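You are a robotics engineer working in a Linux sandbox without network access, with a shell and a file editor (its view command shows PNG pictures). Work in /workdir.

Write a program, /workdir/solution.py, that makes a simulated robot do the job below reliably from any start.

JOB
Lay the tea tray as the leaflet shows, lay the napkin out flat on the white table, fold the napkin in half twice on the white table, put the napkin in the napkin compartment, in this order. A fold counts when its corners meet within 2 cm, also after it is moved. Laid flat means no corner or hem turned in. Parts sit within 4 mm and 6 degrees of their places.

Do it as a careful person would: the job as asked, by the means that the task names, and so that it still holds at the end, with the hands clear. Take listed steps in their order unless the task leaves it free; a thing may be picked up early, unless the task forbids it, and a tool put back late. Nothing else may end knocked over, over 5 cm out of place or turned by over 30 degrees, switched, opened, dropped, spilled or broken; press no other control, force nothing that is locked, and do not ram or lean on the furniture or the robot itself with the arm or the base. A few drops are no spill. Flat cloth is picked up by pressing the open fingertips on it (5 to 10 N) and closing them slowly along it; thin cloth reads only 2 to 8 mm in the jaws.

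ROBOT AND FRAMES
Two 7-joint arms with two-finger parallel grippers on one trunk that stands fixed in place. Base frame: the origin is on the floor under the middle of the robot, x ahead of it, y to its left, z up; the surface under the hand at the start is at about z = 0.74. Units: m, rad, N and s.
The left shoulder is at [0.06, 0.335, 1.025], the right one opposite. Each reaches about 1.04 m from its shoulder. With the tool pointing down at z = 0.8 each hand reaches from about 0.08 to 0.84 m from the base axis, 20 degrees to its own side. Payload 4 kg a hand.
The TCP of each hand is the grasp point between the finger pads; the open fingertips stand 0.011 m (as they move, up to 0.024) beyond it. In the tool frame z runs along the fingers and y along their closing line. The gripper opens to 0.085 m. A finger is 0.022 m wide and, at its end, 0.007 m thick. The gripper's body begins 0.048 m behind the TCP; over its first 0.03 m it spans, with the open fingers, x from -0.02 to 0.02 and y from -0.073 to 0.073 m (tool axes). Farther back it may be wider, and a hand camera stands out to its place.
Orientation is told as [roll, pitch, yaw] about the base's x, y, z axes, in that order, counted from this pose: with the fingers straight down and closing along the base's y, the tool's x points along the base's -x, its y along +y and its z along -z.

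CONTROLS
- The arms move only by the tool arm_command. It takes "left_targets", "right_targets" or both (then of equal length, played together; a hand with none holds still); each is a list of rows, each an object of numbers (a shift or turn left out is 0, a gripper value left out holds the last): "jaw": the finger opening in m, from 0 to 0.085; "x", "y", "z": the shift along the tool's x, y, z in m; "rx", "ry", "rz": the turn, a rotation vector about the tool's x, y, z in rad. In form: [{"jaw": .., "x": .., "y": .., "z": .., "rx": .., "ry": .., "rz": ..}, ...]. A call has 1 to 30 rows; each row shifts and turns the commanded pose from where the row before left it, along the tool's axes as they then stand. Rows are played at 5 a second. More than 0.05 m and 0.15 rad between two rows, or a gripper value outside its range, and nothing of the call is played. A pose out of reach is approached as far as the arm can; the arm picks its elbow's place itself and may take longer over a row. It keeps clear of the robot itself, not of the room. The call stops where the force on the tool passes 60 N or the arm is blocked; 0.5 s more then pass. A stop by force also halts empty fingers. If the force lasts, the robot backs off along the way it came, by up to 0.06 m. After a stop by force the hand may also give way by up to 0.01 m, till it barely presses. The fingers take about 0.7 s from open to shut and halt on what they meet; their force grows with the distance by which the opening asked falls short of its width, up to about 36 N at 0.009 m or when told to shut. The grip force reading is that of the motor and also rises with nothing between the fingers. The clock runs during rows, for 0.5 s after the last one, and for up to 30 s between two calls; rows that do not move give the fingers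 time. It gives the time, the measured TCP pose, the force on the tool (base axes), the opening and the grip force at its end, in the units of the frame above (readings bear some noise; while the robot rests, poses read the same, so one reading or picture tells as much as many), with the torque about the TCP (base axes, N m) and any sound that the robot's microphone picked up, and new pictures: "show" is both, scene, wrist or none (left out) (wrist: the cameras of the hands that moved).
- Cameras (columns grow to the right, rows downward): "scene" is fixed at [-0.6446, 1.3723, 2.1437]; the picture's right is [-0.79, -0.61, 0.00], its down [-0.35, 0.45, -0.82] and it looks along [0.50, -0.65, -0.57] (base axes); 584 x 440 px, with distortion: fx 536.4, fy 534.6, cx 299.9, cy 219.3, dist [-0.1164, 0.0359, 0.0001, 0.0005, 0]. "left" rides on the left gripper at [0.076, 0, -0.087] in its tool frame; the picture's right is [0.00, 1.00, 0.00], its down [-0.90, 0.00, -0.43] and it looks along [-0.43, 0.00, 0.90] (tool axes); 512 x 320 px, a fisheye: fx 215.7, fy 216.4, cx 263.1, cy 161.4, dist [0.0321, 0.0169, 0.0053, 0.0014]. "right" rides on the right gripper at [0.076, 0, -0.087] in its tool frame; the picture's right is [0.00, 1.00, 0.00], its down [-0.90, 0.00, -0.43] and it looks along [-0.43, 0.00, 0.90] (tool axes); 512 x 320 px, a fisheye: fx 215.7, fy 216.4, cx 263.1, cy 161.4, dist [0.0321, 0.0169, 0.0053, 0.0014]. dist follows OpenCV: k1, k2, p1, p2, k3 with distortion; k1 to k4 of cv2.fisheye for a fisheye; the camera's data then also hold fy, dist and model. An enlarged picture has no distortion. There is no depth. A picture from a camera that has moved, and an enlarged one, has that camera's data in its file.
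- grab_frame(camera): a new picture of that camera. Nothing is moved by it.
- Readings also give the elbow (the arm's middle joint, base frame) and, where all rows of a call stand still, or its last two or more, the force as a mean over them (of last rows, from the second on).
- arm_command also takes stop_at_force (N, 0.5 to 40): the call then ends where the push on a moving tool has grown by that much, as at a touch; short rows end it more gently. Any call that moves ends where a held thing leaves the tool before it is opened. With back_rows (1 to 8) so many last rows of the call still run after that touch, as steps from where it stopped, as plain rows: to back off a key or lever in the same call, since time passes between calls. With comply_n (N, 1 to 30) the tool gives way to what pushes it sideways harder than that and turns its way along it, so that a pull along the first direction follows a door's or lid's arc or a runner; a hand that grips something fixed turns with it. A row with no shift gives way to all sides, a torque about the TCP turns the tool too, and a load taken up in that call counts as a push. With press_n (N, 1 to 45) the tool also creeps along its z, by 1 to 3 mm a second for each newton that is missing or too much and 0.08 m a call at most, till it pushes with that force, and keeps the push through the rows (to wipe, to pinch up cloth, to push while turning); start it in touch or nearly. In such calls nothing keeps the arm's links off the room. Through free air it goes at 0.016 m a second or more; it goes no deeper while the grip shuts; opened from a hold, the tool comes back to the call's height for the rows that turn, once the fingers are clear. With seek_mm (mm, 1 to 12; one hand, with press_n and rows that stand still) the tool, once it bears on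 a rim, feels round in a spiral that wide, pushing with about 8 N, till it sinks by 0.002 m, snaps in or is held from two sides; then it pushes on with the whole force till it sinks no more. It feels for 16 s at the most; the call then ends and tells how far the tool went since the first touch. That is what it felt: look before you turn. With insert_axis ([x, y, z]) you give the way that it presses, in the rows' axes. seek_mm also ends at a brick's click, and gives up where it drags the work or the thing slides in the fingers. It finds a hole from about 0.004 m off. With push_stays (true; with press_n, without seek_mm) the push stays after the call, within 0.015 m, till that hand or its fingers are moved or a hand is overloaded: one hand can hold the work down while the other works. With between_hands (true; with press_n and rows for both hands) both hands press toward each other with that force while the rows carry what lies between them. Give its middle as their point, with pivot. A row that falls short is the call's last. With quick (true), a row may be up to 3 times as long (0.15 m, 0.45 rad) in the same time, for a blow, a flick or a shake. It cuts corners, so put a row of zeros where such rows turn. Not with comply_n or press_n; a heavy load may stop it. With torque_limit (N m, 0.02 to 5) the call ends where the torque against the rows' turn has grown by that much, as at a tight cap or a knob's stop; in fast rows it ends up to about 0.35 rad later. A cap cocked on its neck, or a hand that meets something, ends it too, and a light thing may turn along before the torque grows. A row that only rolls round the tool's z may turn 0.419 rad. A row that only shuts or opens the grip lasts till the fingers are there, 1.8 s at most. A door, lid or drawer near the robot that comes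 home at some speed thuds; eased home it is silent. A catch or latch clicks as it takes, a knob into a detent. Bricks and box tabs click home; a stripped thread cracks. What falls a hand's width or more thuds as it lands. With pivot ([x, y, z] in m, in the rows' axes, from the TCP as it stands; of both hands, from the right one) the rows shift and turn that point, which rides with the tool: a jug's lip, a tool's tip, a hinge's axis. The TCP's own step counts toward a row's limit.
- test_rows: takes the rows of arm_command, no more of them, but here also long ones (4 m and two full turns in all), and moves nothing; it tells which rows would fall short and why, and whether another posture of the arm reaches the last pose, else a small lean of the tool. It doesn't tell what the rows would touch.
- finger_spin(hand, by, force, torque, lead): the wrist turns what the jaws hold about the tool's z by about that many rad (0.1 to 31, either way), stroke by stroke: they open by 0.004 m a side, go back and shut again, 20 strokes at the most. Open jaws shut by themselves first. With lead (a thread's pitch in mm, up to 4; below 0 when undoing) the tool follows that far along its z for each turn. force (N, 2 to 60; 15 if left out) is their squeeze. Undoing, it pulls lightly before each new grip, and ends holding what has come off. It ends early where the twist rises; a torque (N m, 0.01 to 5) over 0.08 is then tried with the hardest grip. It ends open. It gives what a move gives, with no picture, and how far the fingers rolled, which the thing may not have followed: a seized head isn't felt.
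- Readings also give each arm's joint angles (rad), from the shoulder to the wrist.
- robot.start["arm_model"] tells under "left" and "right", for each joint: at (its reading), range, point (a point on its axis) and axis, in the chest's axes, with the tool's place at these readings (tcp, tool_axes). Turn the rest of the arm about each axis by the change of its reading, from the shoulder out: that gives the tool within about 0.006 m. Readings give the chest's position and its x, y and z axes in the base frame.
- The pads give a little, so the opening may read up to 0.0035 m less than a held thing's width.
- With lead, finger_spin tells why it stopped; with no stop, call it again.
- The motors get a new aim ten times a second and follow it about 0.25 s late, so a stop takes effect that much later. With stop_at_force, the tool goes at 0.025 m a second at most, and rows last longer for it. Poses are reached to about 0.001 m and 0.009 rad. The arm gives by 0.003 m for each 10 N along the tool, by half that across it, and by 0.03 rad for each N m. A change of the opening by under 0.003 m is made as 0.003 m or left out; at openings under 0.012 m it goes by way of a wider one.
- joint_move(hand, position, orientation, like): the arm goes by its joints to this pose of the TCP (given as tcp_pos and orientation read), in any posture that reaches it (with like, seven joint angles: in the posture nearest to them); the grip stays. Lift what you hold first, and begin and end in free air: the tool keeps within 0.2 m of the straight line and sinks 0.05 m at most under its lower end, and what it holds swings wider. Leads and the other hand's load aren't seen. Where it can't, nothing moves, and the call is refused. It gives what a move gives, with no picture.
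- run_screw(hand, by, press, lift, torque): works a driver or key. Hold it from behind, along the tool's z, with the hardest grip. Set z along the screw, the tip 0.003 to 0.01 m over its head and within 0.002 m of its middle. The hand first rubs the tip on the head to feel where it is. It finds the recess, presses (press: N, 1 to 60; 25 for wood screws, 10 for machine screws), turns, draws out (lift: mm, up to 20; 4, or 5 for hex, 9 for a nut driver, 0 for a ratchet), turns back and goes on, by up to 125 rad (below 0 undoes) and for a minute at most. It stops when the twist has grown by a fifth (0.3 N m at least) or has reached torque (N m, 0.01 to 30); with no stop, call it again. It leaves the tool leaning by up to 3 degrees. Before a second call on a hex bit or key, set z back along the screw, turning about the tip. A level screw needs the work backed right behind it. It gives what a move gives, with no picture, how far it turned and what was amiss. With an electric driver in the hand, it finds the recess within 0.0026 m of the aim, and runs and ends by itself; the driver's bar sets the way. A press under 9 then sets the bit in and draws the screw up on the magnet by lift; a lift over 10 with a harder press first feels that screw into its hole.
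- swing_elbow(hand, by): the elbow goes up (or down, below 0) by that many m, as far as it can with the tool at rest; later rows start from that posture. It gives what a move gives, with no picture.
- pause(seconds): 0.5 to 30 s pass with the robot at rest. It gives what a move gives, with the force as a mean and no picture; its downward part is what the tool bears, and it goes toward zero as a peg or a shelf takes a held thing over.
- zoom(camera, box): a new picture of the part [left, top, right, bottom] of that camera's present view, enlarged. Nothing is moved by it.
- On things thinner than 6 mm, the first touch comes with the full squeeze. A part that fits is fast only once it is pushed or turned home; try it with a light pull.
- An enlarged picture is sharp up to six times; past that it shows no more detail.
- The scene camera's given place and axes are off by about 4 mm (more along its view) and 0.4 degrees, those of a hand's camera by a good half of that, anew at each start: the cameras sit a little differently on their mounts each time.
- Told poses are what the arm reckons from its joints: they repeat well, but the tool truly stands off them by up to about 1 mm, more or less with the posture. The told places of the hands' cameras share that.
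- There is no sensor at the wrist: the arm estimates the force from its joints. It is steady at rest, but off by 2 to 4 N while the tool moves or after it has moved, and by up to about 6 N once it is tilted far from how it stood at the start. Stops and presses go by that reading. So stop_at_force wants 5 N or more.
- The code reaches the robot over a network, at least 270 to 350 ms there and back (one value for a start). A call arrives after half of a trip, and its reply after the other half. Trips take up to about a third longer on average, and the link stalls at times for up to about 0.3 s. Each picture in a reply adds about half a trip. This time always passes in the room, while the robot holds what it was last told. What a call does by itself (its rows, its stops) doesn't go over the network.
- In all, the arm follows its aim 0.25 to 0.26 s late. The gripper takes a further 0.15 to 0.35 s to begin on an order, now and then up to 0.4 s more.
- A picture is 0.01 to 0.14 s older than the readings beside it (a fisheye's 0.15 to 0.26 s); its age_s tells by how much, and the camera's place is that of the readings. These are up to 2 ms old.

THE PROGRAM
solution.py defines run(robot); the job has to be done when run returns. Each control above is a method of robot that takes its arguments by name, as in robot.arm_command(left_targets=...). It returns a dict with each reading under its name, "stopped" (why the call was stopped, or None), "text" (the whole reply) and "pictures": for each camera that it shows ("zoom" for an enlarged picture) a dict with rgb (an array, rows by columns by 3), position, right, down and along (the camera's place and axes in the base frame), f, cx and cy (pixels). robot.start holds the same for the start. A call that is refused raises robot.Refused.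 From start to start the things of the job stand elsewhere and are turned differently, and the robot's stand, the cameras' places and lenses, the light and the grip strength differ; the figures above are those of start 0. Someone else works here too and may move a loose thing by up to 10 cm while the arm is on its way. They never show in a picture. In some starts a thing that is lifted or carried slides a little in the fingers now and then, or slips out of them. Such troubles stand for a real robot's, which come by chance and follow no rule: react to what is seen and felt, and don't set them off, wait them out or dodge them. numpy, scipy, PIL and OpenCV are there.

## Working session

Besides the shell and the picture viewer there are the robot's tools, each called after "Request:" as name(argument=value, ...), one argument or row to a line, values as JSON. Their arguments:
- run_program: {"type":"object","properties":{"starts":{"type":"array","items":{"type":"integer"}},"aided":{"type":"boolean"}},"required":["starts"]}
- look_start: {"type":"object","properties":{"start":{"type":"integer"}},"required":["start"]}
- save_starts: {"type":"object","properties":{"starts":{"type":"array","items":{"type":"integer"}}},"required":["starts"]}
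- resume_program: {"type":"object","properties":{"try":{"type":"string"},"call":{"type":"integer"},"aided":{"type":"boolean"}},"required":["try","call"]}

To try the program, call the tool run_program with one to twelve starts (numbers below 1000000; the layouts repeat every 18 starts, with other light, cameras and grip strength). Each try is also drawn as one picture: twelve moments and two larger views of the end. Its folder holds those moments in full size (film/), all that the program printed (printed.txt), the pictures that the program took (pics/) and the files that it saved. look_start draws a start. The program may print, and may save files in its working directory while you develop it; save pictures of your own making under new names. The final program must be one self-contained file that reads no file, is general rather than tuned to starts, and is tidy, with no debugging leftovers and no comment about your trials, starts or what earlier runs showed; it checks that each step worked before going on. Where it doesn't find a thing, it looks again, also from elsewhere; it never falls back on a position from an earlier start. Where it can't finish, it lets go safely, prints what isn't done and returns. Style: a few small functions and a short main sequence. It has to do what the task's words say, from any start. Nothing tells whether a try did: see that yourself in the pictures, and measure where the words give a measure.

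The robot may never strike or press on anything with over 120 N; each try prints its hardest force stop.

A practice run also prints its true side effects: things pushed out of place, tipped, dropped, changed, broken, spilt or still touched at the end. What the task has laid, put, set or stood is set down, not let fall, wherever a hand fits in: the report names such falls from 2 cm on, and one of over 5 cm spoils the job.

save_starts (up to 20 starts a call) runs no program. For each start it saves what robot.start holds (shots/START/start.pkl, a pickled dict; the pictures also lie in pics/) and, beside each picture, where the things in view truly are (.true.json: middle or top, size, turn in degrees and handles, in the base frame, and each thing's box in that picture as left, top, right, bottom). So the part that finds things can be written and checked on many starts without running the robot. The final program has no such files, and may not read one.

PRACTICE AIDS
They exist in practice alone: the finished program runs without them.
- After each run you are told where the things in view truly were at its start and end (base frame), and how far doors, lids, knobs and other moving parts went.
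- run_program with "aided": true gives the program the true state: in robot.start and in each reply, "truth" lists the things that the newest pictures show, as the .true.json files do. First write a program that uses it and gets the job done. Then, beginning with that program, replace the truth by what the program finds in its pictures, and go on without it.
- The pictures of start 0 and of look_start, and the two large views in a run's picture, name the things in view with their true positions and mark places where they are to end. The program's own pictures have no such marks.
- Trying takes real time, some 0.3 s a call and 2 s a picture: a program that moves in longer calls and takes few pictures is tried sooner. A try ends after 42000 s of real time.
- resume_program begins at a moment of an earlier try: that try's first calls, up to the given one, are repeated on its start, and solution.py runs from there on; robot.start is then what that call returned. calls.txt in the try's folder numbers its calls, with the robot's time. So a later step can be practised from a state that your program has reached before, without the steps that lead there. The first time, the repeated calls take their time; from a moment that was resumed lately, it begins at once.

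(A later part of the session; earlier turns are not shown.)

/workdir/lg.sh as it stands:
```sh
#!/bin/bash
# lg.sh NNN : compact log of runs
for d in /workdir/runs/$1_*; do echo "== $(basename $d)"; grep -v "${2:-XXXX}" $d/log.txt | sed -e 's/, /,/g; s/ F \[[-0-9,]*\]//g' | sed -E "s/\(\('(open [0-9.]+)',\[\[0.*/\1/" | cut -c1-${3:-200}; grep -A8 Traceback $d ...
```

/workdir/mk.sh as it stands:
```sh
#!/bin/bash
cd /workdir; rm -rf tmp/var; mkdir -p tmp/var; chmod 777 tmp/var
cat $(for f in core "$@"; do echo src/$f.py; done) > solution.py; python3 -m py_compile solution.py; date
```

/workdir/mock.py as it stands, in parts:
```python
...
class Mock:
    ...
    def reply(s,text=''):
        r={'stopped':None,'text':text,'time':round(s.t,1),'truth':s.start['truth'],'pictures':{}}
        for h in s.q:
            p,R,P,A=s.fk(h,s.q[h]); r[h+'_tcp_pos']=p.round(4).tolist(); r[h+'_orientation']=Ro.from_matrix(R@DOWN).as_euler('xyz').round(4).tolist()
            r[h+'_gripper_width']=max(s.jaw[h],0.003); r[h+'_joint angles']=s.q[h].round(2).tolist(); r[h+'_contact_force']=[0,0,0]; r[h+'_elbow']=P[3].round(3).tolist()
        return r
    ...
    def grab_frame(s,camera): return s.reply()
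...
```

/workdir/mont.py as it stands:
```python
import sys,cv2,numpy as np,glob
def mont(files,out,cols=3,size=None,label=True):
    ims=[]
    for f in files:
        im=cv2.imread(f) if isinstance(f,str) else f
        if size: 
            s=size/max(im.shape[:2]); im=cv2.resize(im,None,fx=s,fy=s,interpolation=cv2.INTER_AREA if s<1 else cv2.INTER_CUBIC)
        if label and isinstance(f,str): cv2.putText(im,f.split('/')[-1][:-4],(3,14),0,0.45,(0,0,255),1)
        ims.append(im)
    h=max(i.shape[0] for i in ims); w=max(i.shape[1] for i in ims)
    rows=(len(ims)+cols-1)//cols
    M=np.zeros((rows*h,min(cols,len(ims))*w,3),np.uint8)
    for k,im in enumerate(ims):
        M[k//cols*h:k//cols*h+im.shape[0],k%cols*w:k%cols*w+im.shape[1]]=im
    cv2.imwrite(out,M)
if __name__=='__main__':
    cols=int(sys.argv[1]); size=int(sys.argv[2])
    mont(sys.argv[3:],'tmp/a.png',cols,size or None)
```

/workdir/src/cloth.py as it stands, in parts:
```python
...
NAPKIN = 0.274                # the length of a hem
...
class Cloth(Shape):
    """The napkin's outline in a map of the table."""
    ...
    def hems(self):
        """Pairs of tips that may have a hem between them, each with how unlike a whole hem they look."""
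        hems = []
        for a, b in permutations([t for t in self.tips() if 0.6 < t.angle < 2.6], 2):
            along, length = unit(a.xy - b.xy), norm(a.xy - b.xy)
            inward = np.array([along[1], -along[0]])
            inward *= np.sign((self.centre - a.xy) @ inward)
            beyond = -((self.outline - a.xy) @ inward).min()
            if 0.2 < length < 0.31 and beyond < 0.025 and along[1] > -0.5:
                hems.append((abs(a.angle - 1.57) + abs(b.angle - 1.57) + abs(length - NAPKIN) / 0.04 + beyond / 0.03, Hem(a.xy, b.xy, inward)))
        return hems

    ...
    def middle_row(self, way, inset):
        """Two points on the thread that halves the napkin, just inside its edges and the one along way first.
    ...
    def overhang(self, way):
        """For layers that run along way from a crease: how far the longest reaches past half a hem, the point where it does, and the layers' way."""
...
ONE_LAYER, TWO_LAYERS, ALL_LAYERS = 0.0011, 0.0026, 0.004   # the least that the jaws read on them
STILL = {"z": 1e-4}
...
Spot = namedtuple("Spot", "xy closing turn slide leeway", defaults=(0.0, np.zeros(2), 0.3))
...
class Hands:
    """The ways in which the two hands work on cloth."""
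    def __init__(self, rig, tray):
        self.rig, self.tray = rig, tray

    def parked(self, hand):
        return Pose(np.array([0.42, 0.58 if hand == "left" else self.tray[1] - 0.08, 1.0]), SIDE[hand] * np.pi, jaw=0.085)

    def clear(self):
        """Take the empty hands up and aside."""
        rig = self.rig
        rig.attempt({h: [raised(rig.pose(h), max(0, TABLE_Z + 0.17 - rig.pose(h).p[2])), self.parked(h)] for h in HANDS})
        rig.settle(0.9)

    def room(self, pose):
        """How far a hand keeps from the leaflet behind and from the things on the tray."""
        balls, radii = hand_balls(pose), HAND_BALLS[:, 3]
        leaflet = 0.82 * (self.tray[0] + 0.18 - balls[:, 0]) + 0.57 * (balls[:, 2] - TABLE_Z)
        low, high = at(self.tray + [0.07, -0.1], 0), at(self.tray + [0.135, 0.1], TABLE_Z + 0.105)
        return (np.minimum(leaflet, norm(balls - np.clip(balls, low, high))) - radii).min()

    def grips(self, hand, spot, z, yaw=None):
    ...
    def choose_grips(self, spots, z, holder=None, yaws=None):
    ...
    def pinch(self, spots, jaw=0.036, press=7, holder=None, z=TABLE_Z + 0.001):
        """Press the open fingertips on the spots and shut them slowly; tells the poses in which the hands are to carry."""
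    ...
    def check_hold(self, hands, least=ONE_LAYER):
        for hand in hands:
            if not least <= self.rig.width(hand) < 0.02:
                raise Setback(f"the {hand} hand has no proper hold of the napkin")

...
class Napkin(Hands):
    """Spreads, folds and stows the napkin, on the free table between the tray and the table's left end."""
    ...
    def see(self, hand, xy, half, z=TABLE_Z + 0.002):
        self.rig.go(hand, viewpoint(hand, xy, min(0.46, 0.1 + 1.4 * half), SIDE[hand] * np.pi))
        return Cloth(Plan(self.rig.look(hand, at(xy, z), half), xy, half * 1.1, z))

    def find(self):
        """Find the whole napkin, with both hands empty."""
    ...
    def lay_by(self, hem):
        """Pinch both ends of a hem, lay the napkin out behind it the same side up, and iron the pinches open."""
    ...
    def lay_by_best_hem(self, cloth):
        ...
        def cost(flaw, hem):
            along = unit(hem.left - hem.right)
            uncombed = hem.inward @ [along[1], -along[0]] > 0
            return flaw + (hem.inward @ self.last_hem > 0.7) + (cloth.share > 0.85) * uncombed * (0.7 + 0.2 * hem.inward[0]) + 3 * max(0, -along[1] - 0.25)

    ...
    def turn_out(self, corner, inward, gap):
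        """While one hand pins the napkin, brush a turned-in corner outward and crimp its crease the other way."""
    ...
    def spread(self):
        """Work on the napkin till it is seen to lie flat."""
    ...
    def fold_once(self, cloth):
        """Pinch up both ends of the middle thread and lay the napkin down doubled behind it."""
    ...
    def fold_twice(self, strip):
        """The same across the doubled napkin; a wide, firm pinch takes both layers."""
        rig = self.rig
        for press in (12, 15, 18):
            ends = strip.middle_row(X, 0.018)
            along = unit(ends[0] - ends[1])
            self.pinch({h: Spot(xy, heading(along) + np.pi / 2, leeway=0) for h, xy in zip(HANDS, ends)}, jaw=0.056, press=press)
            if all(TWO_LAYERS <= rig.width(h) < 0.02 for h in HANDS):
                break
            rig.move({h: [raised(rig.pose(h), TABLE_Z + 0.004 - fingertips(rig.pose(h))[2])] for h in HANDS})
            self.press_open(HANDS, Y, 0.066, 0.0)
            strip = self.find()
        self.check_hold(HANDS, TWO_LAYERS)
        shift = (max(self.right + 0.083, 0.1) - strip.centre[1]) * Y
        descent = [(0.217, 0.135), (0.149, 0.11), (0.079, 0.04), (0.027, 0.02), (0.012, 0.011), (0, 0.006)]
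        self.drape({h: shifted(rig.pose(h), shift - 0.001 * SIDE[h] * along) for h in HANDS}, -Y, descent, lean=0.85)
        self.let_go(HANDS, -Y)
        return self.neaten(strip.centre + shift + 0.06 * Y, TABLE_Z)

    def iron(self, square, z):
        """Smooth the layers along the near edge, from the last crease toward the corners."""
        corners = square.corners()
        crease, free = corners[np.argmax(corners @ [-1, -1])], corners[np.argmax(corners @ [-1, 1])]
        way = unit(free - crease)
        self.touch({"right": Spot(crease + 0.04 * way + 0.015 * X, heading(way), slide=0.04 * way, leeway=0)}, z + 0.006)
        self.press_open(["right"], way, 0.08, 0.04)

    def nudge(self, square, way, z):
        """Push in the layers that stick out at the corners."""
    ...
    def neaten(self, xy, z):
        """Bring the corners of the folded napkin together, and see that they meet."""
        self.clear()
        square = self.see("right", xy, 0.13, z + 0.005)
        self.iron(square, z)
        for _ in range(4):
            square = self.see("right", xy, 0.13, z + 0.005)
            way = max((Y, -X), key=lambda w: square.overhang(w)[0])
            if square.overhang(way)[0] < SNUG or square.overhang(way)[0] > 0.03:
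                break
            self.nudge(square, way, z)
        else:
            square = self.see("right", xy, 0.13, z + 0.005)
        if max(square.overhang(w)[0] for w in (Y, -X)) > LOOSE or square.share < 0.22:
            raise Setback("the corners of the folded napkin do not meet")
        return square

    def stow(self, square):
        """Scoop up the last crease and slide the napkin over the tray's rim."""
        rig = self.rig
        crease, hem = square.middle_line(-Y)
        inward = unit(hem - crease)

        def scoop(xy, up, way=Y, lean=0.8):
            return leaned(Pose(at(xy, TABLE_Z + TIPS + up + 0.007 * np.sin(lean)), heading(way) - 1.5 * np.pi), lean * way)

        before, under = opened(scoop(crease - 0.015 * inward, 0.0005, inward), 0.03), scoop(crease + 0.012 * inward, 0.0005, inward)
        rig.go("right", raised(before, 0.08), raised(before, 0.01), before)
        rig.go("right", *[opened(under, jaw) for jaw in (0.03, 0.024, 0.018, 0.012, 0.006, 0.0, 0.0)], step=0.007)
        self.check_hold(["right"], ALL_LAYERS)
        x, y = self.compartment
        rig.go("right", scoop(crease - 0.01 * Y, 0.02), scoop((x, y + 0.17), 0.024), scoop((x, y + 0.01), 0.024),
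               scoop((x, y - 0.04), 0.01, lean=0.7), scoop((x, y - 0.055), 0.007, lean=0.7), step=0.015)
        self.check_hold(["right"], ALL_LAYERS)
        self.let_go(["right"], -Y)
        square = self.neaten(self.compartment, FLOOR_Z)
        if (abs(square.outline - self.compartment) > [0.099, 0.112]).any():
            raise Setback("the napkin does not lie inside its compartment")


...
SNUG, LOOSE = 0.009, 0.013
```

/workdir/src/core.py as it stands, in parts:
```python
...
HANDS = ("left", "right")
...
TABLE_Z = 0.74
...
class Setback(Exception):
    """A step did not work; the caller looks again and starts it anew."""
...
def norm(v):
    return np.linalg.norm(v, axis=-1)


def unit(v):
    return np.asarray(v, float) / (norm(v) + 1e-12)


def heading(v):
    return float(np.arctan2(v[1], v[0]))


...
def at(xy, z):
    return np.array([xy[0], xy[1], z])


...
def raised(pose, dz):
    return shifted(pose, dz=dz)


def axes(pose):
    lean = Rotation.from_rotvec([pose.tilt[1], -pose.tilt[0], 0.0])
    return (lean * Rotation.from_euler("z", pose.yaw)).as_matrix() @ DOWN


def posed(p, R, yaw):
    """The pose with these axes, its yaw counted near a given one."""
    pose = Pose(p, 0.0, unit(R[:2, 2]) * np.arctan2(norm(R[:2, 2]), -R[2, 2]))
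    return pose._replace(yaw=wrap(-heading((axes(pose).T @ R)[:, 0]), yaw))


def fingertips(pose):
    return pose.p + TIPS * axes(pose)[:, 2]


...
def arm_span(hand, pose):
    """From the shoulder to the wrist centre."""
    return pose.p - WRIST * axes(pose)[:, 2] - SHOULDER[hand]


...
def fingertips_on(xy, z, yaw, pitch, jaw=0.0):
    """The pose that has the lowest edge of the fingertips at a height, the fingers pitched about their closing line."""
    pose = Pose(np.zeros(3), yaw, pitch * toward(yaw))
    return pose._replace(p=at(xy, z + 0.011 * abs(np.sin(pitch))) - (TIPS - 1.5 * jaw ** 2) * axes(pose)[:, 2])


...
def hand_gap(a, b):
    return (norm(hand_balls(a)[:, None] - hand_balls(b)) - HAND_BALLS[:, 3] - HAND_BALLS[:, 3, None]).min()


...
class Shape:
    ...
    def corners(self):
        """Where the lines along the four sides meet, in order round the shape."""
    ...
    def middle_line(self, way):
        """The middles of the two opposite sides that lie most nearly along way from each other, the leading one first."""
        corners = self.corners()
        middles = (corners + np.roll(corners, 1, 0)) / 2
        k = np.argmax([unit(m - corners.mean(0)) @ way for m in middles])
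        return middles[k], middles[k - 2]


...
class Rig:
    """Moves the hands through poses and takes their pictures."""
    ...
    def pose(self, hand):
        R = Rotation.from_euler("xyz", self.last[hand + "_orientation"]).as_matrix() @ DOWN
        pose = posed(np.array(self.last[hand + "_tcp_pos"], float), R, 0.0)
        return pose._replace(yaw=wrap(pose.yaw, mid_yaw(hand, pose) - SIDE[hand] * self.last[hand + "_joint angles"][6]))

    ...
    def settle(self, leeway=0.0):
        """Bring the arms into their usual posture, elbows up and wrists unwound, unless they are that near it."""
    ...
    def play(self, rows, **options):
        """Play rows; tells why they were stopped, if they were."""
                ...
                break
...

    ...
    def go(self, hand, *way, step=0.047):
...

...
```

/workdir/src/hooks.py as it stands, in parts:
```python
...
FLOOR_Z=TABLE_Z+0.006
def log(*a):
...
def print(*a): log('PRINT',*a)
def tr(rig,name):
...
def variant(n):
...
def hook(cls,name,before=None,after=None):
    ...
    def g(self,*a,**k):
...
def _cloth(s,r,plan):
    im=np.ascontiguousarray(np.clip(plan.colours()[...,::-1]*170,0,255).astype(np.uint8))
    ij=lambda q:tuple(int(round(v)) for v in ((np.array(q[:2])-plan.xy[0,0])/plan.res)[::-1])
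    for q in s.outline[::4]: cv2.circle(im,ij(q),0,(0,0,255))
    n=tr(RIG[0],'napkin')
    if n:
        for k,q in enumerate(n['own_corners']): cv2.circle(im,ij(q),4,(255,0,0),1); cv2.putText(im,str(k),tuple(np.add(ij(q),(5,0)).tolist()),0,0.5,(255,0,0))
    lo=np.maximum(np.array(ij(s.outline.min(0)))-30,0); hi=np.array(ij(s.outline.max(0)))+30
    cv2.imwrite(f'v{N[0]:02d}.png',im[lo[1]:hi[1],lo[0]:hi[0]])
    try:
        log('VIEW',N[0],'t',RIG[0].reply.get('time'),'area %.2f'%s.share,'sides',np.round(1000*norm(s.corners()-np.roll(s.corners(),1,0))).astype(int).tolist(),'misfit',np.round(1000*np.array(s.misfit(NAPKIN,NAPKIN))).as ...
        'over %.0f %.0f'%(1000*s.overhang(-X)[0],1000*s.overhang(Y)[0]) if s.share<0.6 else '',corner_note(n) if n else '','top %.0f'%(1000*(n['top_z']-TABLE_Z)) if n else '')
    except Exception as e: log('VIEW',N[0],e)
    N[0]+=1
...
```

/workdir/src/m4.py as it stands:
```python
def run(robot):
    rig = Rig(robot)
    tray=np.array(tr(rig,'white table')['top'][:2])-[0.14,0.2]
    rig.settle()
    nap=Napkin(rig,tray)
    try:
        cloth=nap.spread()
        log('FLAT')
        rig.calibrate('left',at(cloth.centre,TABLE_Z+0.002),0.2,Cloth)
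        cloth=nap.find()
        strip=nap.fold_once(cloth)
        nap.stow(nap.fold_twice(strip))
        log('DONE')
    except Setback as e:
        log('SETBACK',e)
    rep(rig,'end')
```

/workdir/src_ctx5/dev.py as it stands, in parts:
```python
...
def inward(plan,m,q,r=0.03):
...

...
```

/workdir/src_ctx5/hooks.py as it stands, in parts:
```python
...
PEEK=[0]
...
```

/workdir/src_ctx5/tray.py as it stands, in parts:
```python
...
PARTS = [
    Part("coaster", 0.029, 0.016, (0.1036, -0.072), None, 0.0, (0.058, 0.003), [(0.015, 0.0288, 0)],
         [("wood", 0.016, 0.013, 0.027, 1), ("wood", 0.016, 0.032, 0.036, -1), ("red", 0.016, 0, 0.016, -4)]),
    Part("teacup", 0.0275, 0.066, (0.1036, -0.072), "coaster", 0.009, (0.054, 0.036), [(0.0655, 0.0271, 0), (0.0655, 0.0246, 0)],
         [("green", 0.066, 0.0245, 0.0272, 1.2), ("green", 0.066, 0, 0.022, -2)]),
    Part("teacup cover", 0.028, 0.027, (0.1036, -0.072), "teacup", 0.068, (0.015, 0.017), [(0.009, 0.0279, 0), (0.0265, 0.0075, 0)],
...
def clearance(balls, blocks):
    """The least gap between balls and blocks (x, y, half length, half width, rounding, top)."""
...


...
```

```bash
cd /workdir && cat > kin.py <<'E'
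import sys,os,runpy,numpy as np,mock
os.makedirs('tmp/mock',exist_ok=True); os.chdir('tmp/mock')
src=open('/workdir/src/core.py').read()+open('/workdir/src/cloth.py').read()
G={'FLOOR_Z':0.746}; exec(src,G); globals().update(G)
def fake(c,sx,sy,ang=0):
    o=Cloth.__new__(Cloth); g=np.stack(np.meshgrid(np.arange(-sx/2,sx/2,.002),np.arange(-sy/2,sy/2,.002),indexing='ij'),-1)
    R=np.array([[np.cos(ang),-np.sin(ang)],[np.sin(ang),np.cos(ang)]])
    o.inside=g.reshape(-1,2)@R.T+c; o.outline=np.vstack([g[0],g[:,-1],g[-1,::-1],g[::-1,0]])@R.T+c; o.centre=np.array(c); o.cell=4e-6; o.area=sx*sy; o.share=o.area/NAPKIN**2
    def mr(way,inset):
        e=o.middle_line(way); a=unit(e[0]-e[1]); return [e[0]-inset*a,e[1]+inset*a]
    o.middle_row=mr
    return o
seen=set()
for st in range(18):
    m=mock.Mock(st); T=tuple([t for t in m.start['truth'] if t['name']=='white table'][0]['top'][:2])
    if T in seen: continue
    seen.add(T); tray=np.array(T)-[.14,.2]; print('== start',st,tray.round(3))
    rig=Rig(m); rig.settle(); nap=Napkin(rig,tray); gap=[1]
    old=rig.rows
    def rows(ways,step):
        r=old(ways,step)
        if len(r)==2:
            P={h:(rig.pose(h).p,axes(rig.pose(h))) for h in HANDS}
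            for i in range(len(r['left'])):
                for h in HANDS:
                    w=r[h][i]; p,R=P[h]; P[h]=(p+R@[w['x'],w['y'],w['z']],R@Rotation.from_rotvec([w['rx'],w['ry'],w['rz']]).as_matrix())
                gap[0]=min(gap[0],hand_gap(*[posed(*P[h],0) for h in HANDS]))
        return r
    rig.rows=rows
    nap.check_hold=lambda *a:None
    def do(tag,f):
        nap.clear(); gap[0]=1
        try: r=f()
        except Setback as e: print('  ',tag,'SETBACK',e); return
        if gap[0]<0.012: print('  ',tag,'gap %.3f'%gap[0])
    for x in (nap.back-0.13,nap.edge+0.162):
        c=fake([x,nap.right+0.137],.274,.274)
        for fl,h in c.hems():
            if fl<0.4: do(('lay',round(x,2),h.inward.round(1).tolist()),lambda: nap.lay_by(h))
        cx=np.clip(0.53,tray[0]-0.03,tray[0]+0.01)
        strip=fake([cx-0.06,nap.right+.137],.14,.274); nap.find=lambda: strip
        do('fold1',lambda: nap.fold_once(c))
        for k in c.corners(): do(('turn',k.round(2)),lambda: nap.turn_out(k,unit(c.centre-k),0.015))
    sq=fake([cx-0.06,max(nap.right+.083,.1)+.06],.14,.14); nap.neaten=lambda *a: fake(nap.compartment+[0,.015],.14,.14)
    do('fold2',lambda: nap.fold_twice(strip))
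    for s,z in ((sq,.74),(nap.neaten(),.746)):
        do('iron',lambda: nap.iron(s,z))
        for w in (Y,-X): do(('nudge',w,z),lambda: nap.nudge(s,w,z))
    do('stow',lambda: nap.stow(sq))
E
time python3 kin.py 2>&1 | cut -c1-140 | awk '/MOCK/{k=$1 $3 $4; if(k==p) next; p=k} {print}' | head -90
```

```text
== start 0 [ 0.455 -0.13 ]
   ('lay', np.float64(0.48), [-0.0, -1.0]) gap -0.004
   ('lay', np.float64(0.42), [-0.0, -1.0]) gap -0.049
== start 1 [ 0.605 -0.18 ]
   ('lay', 0.57, [-0.0, -1.0]) SETBACK the napkin is out of the right hand's reach
   ('lay', np.float64(0.57), [-0.0, -1.0]) SETBACK the napkin is out of the right hand's reach
   fold2 gap 0.001
== start 2 [ 0.555 -0.18 ]
   ('lay', 0.57, [-0.0, -1.0]) SETBACK the napkin is out of the right hand's reach
   ('lay', np.float64(0.52), [-0.0, -1.0]) SETBACK the napkin is out of the right hand's reach
== start 3 [ 0.605 -0.13 ]
   ('lay', 0.57, [-0.0, -1.0]) SETBACK the napkin is out of the right hand's reach
   ('lay', 0.57, [-0.0, 1.0]) SETBACK the napkin is out of the right hand's reach
   ('lay', 0.57, [-1.0, 0.0]) SETBACK the napkin is out of the right hand's reach
   ('lay', np.float64(0.57), [-0.0, 1.0]) SETBACK the napkin is out of the right hand's reach
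   ('lay', np.float64(0.57), [-1.0, 0.0]) SETBACK the napkin is out of the right hand's reach
   ('lay', np.float64(0.57), [-0.0, -1.0]) SETBACK the napkin is out of the right hand's reach
   fold2 gap 0.008
== start 6 [ 0.555 -0.13 ]
   ('lay', 0.57, [-0.0, -1.0]) SETBACK the napkin is out of the right hand's reach
   ('lay', 0.57, [-0.0, 1.0]) SETBACK the napkin is out of the right hand's reach
   ('lay', 0.57, [-1.0, 0.0]) SETBACK the napkin is out of the right hand's reach
   ('lay', np.float64(0.52), [-0.0, 1.0]) SETBACK the napkin is out of the right hand's reach
   ('lay', np.float64(0.52), [-1.0, 0.0]) SETBACK the napkin is out of the right hand's reach
   ('lay', np.float64(0.52), [-0.0, -1.0]) SETBACK the napkin is out of the right hand's reach
MOCK limit t=453 left row 0 [0.53  0.092 0.877] 0.0 [ 0.75  1.26  0.14  0.54  0.39  2.04 -0.7 ]
== start 7 [ 0.505 -0.08 ]
   ('lay', np.float64(0.52), [-0.0, -1.0]) SETBACK the napkin is out of the right hand's reach
   ('lay', np.float64(0.47), [-0.0, -1.0]) SETBACK the napkin is out of the right hand's reach
== start 8 [ 0.555 -0.23 ]
MOCK limit t=554 right row 22 [ 0.419 -0.293  0.996] 0.0 [ 0.29  0.17  0.26  1.85  3.05 -1.12 -3.  ]
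== start 10 [ 0.505 -0.13 ]
   ('lay', np.float64(0.52), [-0.0, -1.0]) SETBACK the napkin is out of the right hand's reach
   ('lay', np.float64(0.47), [-0.0, -1.0]) SETBACK the napkin is out of the right hand's reach
MOCK limit t=526 left row 1 [0.515 0.092 0.91 ] 0.0 [ 0.8   1.19  0.28  0.61  0.28  2.04 -0.66]
== start 11 [ 0.505 -0.23 ]
MOCK limit t=551 left row 1 [0.515 0.059 0.91 ] 0.003 [ 0.92  1.22  0.62  0.57  0.01  2.02 -0.58]
== start 14 [ 0.455 -0.18 ]
   ('lay', np.float64(0.42), [-0.0, -1.0]) gap 0.011
real	1m19.856s
user	1m19.743s
sys	0m0.099s
```

```bash
cd /workdir && python3 - <<'E'
import numpy as np
src=open('/workdir/src/core.py').read()+open('/workdir/src/cloth.py').read()
exec(src)
H=Hands(None,np.array([.605,-.13]))
for yaw in (-np.pi/2,-1.5*np.pi):
  for p in range(-40,41,8):
    pose=fingertips_on([.685,.065],.741,yaw,np.radians(p)); print(round(yaw,1),p,round(norm(arm_span('right',pose)),3),round(H.room(pose),3),end=' | ')
  print()
E
```

```text
-1.6 -40 0.652 -0.034 | -1.6 -32 0.664 -0.025 | -1.6 -24 0.679 -0.022 | -1.6 -16 0.698 -0.008 | -1.6 -8 0.72 0.011 | -1.6 0 0.744 0.029 | -1.6 8 0.77 0.049 | -1.6 16 0.796 0.064 | -1.6 24 0.824 0.064 | -1.6 32 0.851 0.064 | -1.6 40 0.877 0.063 | 
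-4.7 -40 0.877 0.063 | -4.7 -32 0.851 0.064 | -4.7 -24 0.824 0.056 | -4.7 -16 0.796 0.037 | -4.7 -8 0.77 0.017 | -4.7 0 0.744 -0.004 | -4.7 8 0.72 -0.022 | -4.7 16 0.698 -0.028 | -4.7 24 0.679 -0.028 | -4.7 32 0.664 -0.028 | -4.7 40 0.652 -0.034 | 
```

```bash
cd /workdir && python3 - <<'E'
s=open('src/cloth.py').read()
s=s.replace('''        self.rig, self.tray = rig, tray

''','''        self.rig, self.tray = rig, tray
        self.tea_things = np.array([(*(tray + p.place), 0, 0, p.radius + 0.003, FLOOR_Z + p.seat + p.height) for p in PARTS])

''')
s=s.replace('''        low, high = at(self.tray + [0.07, -0.1], 0), at(self.tray + [0.135, 0.1], TABLE_Z + 0.105)
        return (np.minimum(leaflet, norm(balls - np.clip(balls, low, high))) - radii).min()
''','''        return min((leaflet - radii).min(), clearance(np.c_[balls, radii], self.tea_things))
''')
s=s.replace("beyond < 0.025 and along[1] > -0.5:","beyond < 0.025 and -0.5 < heading(along) < 2.4:")
s=s.replace(" + 3 * max(0, -along[1] - 0.25)","")
open('src/cloth.py','w').write(s)
s=open('kin.py').read()
s=s.replace("+open('/workdir/src/cloth.py')","+open('/workdir/src/tray.py').read()+open('/workdir/src/cloth.py')")
open('kin.py','w').write(s)
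E
sed -i '/^FLOOR_Z=TABLE_Z/d' src/hooks.py
python3 kin.py 2>&1 | cut -c1-140 | awk '/MOCK/{k=$1 $3 $4; if(k==p) next; p=k} {print}' | head -60
```

```text
== start 0 [ 0.455 -0.13 ]
== start 1 [ 0.605 -0.18 ]
   fold2 gap 0.001
== start 2 [ 0.555 -0.18 ]
== start 3 [ 0.605 -0.13 ]
   fold2 gap 0.008
== start 6 [ 0.555 -0.13 ]
MOCK limit t=434 left row 1 [0.53  0.092 0.91 ] 0.005 [ 0.88  1.23  0.66  0.59  0.01  2.02 -0.51]
== start 7 [ 0.505 -0.08 ]
== start 8 [ 0.555 -0.23 ]
== start 10 [ 0.505 -0.13 ]
== start 11 [ 0.505 -0.23 ]
MOCK limit t=432 left row 1 [0.515 0.059 0.91 ] 0.003 [ 0.92  1.22  0.62  0.57  0.01  2.02 -0.58]
== start 14 [ 0.455 -0.18 ]
```

```bash
cd /workdir && cat > src/g2.py <<'E'
def run(robot):
    rig=Rig(robot); rig.mount['left']=np.array([0.3,0.6,-1.9,-2.1,0.2,0])*1e-3
    nap=Napkin(rig,np.array([0.605,-0.13]))
    try:
        for inward in (Y,X):
            cloth=nap.find()
            hem=max(cloth.hems(),key=lambda h:h[1].inward@inward-0.1*h[0])[1]
            nap.lay_by(hem)
        cloth=nap.spread()
        strip=nap.fold_once(cloth)
        nap.stow(nap.fold_twice(strip))
        log('DONE')
    except Setback as e:
        log('SETBACK',e)
E
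./mk.sh tray cloth hooks g2
```

```text
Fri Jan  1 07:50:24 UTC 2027
```

Request:
resume_program(
  try="039_start3",
  call=74,
  aided=true,
)

```text
start 3: the program ran to its end; ended at 499 s after 72 calls; force stops 0; side effects: tt napkin is still touched; picture: runs/051_start3/film.png
truly, at the start (base frame, m): coaster middle [0.467, -0.528, 0.748], turned -74.0 degrees; teacup middle [0.689, -0.342, 0.773], turned -92.0 degrees; teacup cover middle [0.527, -0.423, 0.753], turned 123.0 degrees; sugar pot middle [0.817, -0.382, 0.761], turned -69.0 degrees; sugar pot lid middle [0.581, -0.314, 0.753], turned 122.0 degrees; creamer middle [0.686, -0.474, 0.766], turned -137.0 degrees; napkin middle [0.533, 0.193, 0.757], its own corners [[0.596, 0.203, 0.741], [0.561, 0.266, 0.755], [0.448, 0.284, 0.744], [0.58, 0.165, 0.741]], 22% lying open; white table top [0.745, 0.07, 0.74], turned 90.0 degrees; napkin compartment top [0.545, -0.13, 0.746], turned -90.0 degrees; tea tray middle [0.605, -0.13, 0.749], turned -90.0 degrees
truly, at the end (base frame, m): coaster middle [0.467, -0.528, 0.748], turned -74.0 degrees; teacup middle [0.689, -0.342, 0.773], turned -92.0 degrees; teacup cover middle [0.527, -0.423, 0.753], turned 123.0 degrees; sugar pot middle [0.817, -0.382, 0.761], turned -69.0 degrees; creamer middle [0.686, -0.474, 0.766], turned -137.0 degrees; napkin middle [0.528, 0.199, 0.746], its own corners [[0.473, 0.28, 0.745], [0.471, 0.274, 0.747], [0.473, 0.25, 0.741], [0.479, 0.268, 0.741]], 25% lying open; white table top [0.745, 0.07, 0.74], turned 90.0 degrees; napkin compartment top [0.545, -0.13, 0.746], turned -90.0 degrees; tea tray middle [0.605, -0.13, 0.749], turned -90.0 degrees; leaflet middle [0.894, -0.096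, 0.873], turned -88.0 degrees
```

```bash
cd /workdir && ./lg.sh 051 XXXX 180 | head -60; python3 mont.py 5 280 runs/051_start3/v*.png
```

```text
== 051_start3
VIEW 0 t None area 0.98 sides [277,271,270,266] misfit [5,4]  open 0.97 hems [275,268,263,274] z [4,10,1,1] top 11
DO lay_by real 21 [0.0,1.0]
  pinched t 240.2 real 135 | l jaw 2.0 p [0.695,0.071,0.786] yaw 179 tilt 0 | r jaw 2.0 p [0.455,0.076,0.792] yaw -182 tilt 0
  stretch to 0.244 got 0.244
VIEW 1 t None area 0.97 sides [276,271,268,263] misfit [5,9]  open 0.96 hems [271,257,271,275] z [1,7,1,1] top 14
DO lay_by real 287 [1.0,-0.1]
  pinched t 287.1 real 388 | l jaw 2.3 p [0.477,0.316,0.792] yaw 265 tilt 0 | r jaw 2.0 p [0.458,0.076,0.792] yaw -95 tilt 0
  stretch to 0.244 got 0.243
VIEW 2 t None area 0.99 sides [269,277,269,271] misfit [2,3]  open 0.98 hems [272,268,278,273] z [1,3,1,1] top 10
DO fold_once real 505
  pinched t 323.2 real 552 | l jaw 2.0 p [0.567,0.312,0.791] yaw 90 tilt 1 | r jaw 2.0 p [0.565,0.07,0.791] yaw -90 tilt 0
VIEW 3 t None area 0.51 sides [138,284,136,273] misfit [6,4] over 1 146 PAIRS [[-15,-5,2],[-3,-7,1]] top 15
DO fold_twice real 618
  pinched t 360.6 real 746 | l jaw 2.3 p [0.575,0.182,0.788] yaw 180 tilt 12 | r jaw 2.7 p [0.468,0.183,0.788] yaw 0 tilt 16
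VIEW 4 t None area 0.50 sides [281,136,267,139] misfit [10,7] over 3 143 PAIRS [[-10,-6,1],[-1,-5,0]] top 13
  pinched t 406.7 real 980 | l jaw 2.3 p [0.578,0.179,0.786] yaw 177 tilt 12 | r jaw 2.7 p [0.473,0.185,0.784] yaw -3 tilt 16
  settle left [-1.196,0.506,-0.911,1.552,0.408,1.29,0.23]
VIEW 5 t None area 0.50 sides [283,133,262,138] misfit [9,6] over 2 144 PAIRS [[-8,-7,2],[1,-10,0]] top 14
  pinched t 447.1 real 1117 | l jaw 2.7 p [0.581,0.18,0.784] yaw 177 tilt 16 | r jaw 2.7 p [0.478,0.186,0.781] yaw -3 tilt 16
  holds t 447.1 real 1117 | l jaw 2.7 p [0.581,0.18,0.784] yaw 177 tilt 16 | r jaw 2.7 p [0.478,0.186,0.781] yaw -3 tilt 16
  settle right [1.321,0.623,1.611,1.794,2.506,-1.412,-2.73]
VIEW 6 t None area 0.25 sides [144,132,134,141] misfit [6,4] over 2 7 SPREAD 29 x [-4,-2,-1,5] y [5,13,-16,-2] z [6,5,1,1] top 21
DO iron real 1222
VIEW 7 t None area 0.25 sides [142,132,136,141] misfit [5,3] over 2 5 SPREAD 32 x [-2,-2,-1,4] y [9,13,-20,-2] z [11,5,1,1] top 17
DO stow real 1285
  holds t 498.7 real 1307 | r jaw 2.3 p [0.52,0.126,0.766] yaw -187 tilt 47
SETBACK the right hand has no proper hold of the napkin
```

View /workdir/tmp/a.png

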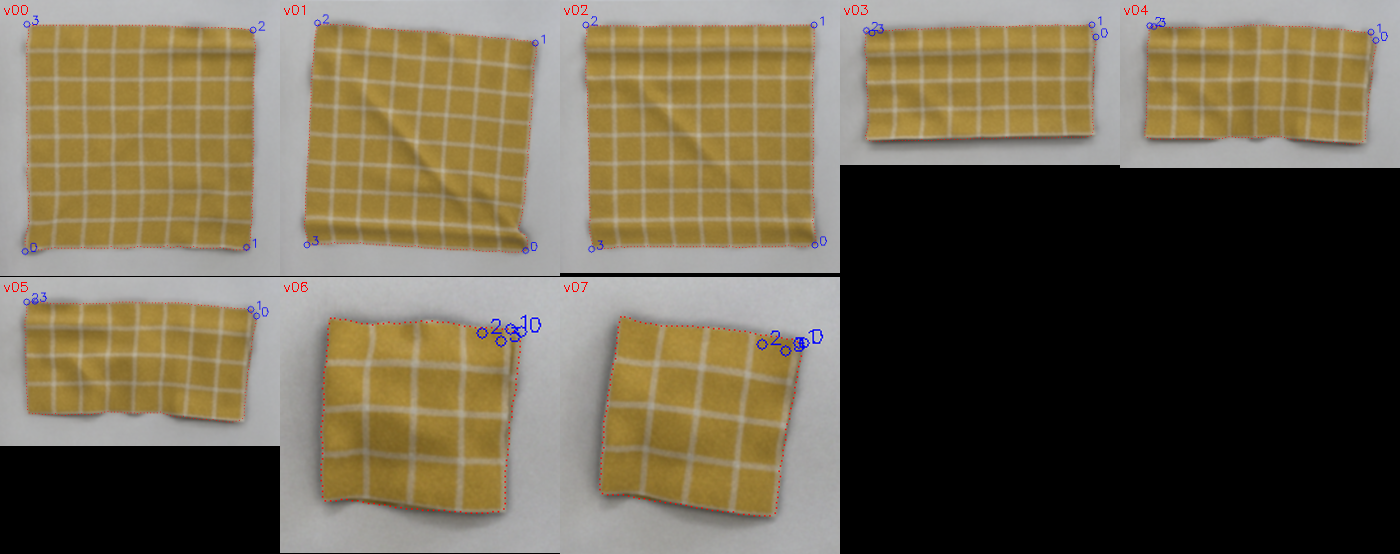

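```bash
cd /workdir
python3 - <<'E'
s=open('src/cloth.py').read()
a=s.index("        for press in (12, 15, 18):"); b=s.index("        shift = (max(self.right + 0.083")
s=s[:a]+'''        ends = strip.middle_row(X, 0.018)
        along = unit(ends[0] - ends[1])
        self.pinch({h: Spot(xy, heading(along) + np.pi / 2, leeway=0) for h, xy in zip(HANDS, ends)}, jaw=0.056, press=VAR["press"])
        self.check_hold(HANDS)
'''+s[b:]
s=s.replace('''        rig.go("right", raised(before, 0.08), raised(before, 0.01), before)
''','''        if VAR["pin"]:
            pin = self.choose_grips({"left": Spot(crease + 0.08 * inward, 0.0)}, TABLE_Z + 0.005, yaws={"left": 1.5 * np.pi})["left"]._replace(jaw=0.03)
            rig.go("left", raised(pin, 0.08), raised(pin, 0.015), pin)
            rig.play({"left": [STILL] * 4}, press_n=6, push_stays=True)
        rig.go("right", raised(before, 0.08), raised(before, 0.01), before)
''')
s=s.replace('''        self.check_hold(["right"], ALL_LAYERS)
        x, y''','''        if VAR["pin"]:
            rig.go("left", raised(rig.pose("left"), 0.1), self.parked("left"))
        self.check_hold(["right"], ONE_LAYER)
        x, y''')
s=s.replace('self.check_hold(["right"], ALL_LAYERS)','self.check_hold(["right"], ONE_LAYER)')
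s=s.replace('''        square = self.see("right", xy, 0.13, z + 0.005)
        self.iron(square, z)''','''        square = self.see("right", xy, 0.13, z + 0.005)
        self.iron(square, z)''')
open('src/cloth.py','w').write(s)
s=open('src/hooks.py').read()
s=s.replace("RIG[0].reply.get('time')","RIG[0].last.get('time')")
s+='''VAR={}; PEEK=[0]
def layers(rig,tag):
    if not PEEK[0]: return
    rig.reply=rig.robot.grab_frame(camera='right'); n=tr(rig,'napkin')
    cv2.imwrite(f'p{N[0]:02d}_{tag}.png',rig.reply['pictures']['right']['rgb'][...,::-1])
    if not n: return
    c=np.array(n['own_corners'])
    if PEEK[0]==1:
        low=np.argsort(c[:,1]); lo,hi=sorted(low[:2],key=lambda i:c[i,2]),sorted(low[2:],key=lambda i:-c[i,2]); ORDER[:]=[*hi,*lo]; PEEK[0]=2
    d=np.round(1000*(c-fingertips(rig.pose('right')))).astype(int)[ORDER]
    log('  ',tag,'ABCD',ORDER,'x',d[:,0].tolist(),'y',d[:,1].tolist(),'z',d[:,2].tolist(),'spread %.0f'%(1000*norm(c[:,None]-c[None]).max()))
ORDER=[]
def _f2(s,*a):
    n=tr(s.rig,'napkin'); c=np.array(n['own_corners']); low=np.argsort(c[:,1]); o=list(n['own_corners'])
    top=TOP[:]; hi=sorted(low[2:],key=lambda i:i not in top); lo=sorted(low[:2],key=lambda i:i in top); ORDER[:]=[int(i) for i in (*hi,*lo)]; PEEK[0]=2
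TOP=[]
def _f1(s,*a):
    c=np.array(tr(s.rig,'napkin')['own_corners']); TOP[:]=np.argsort(c[:,0])[:2].tolist(); PEEK[0]=0
if 'Cloth' in globals():
    hook(Napkin,'fold_once',before=_f1); hook(Napkin,'fold_twice',before=_f2)
    hook(Hands,'hang',before=lambda s,*a: layers(s.rig,'pinched'),after=lambda s,*a: layers(s.rig,'hung'))
    hook(Hands,'let_go',before=lambda s,*a: layers(s.rig,'laid'),after=lambda s,*a: layers(s.rig,'free'))
    hook(Hands,'check_hold',before=lambda s,hands,*a: a and layers(s.rig,'held'))
'''
open('src/hooks.py','w').write(s)
s=open('src/m4.py').read()
s=s.replace("    rig.settle()\n","    v=variant(4); VAR.update(press=(12,16)[v%2],pin=v//2); log(VAR)\n    rig.settle()\n")
open('src/m4.py','w').write(s)
s=open('src/cloth.py').read()
s=s.replace('''        if max(square.overhang(w)[0] for w in (Y, -X)) > LOOSE or square.share < 0.22:
            raise Setback(''','''        if max(square.overhang(w)[0] for w in (Y, -X)) > LOOSE or square.share < 0.22:
            print(''')
open('src/cloth.py','w').write(s)
E
./mk.sh tray cloth hooks m4; python3 mock.py 3 2>&1 | tail -5 | cut -c1-200; ./mk.sh tray cloth hooks m4
```

```text
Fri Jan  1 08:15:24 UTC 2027
  pinched t 867.4 real 17 | l jaw 3.0 p [0.547, 0.207, 0.793] yaw 178 tilt 0 F [0, 0, 0]
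PRINT Spreading the napkin: the left hand could not take a corner
SETBACK the napkin would not lie flat
end t 876.3 real 17 | l jaw 85.0 p [0.42, 0.58, 1.0] yaw 180 tilt 0 F [0, 0, 0] | r jaw 40.0 p [0.455, 0.07, 0.876] yaw -90 tilt 0 F [0, 0, 0]

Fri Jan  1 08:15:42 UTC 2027
```

```bash
cd /workdir && ls && cat mk.sh && wc -l src/*.py
```

```text
__pycache__
kin.py
lg.sh
lib.py
meas.py
mk.sh
mock.py
mont.py
pics
runs
shots
show.sh
solution.py
src
src_ctx4
src_ctx5
start0
tmp
tools_mont.py
#!/bin/bash
cd /workdir; rm -rf tmp/var; mkdir -p tmp/var; chmod 777 tmp/var
cat $(for f in core "$@"; do echo src/$f.py; done) > solution.py; python3 -m py_compile solution.py; date
   178 src/base.py
    76 src/base0.py
   501 src/cloth.py
   343 src/core.py
   131 src/dev.py
    29 src/e1.py
    18 src/e10.py
    17 src/e11.py
    17 src/e12.py
    13 src/e13.py
     9 src/e14.py
    20 src/e15.py
    13 src/e16.py
    20 src/e17.py
    29 src/e2.py
    24 src/e3.py
    28 src/e4.py
    38 src/e5.py
    27 src/e6.py
    18 src/e7.py
    19 src/e8.py
    13 src/e9.py
    12 src/f1.py
    26 src/f2.py
    30 src/f3.py
    22 src/f4.py
    28 src/f5.py
    16 src/f6.py
    38 src/g1.py
    14 src/g2.py
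    97 src/hooks.py
    17 src/m1.py
    40 src/m2.py
    25 src/m3.py
    17 src/m4.py
    23 src/s1.py
    24 src/t1.py
   291 src/tray.py
     7 src/ys.py
  2308 total
```

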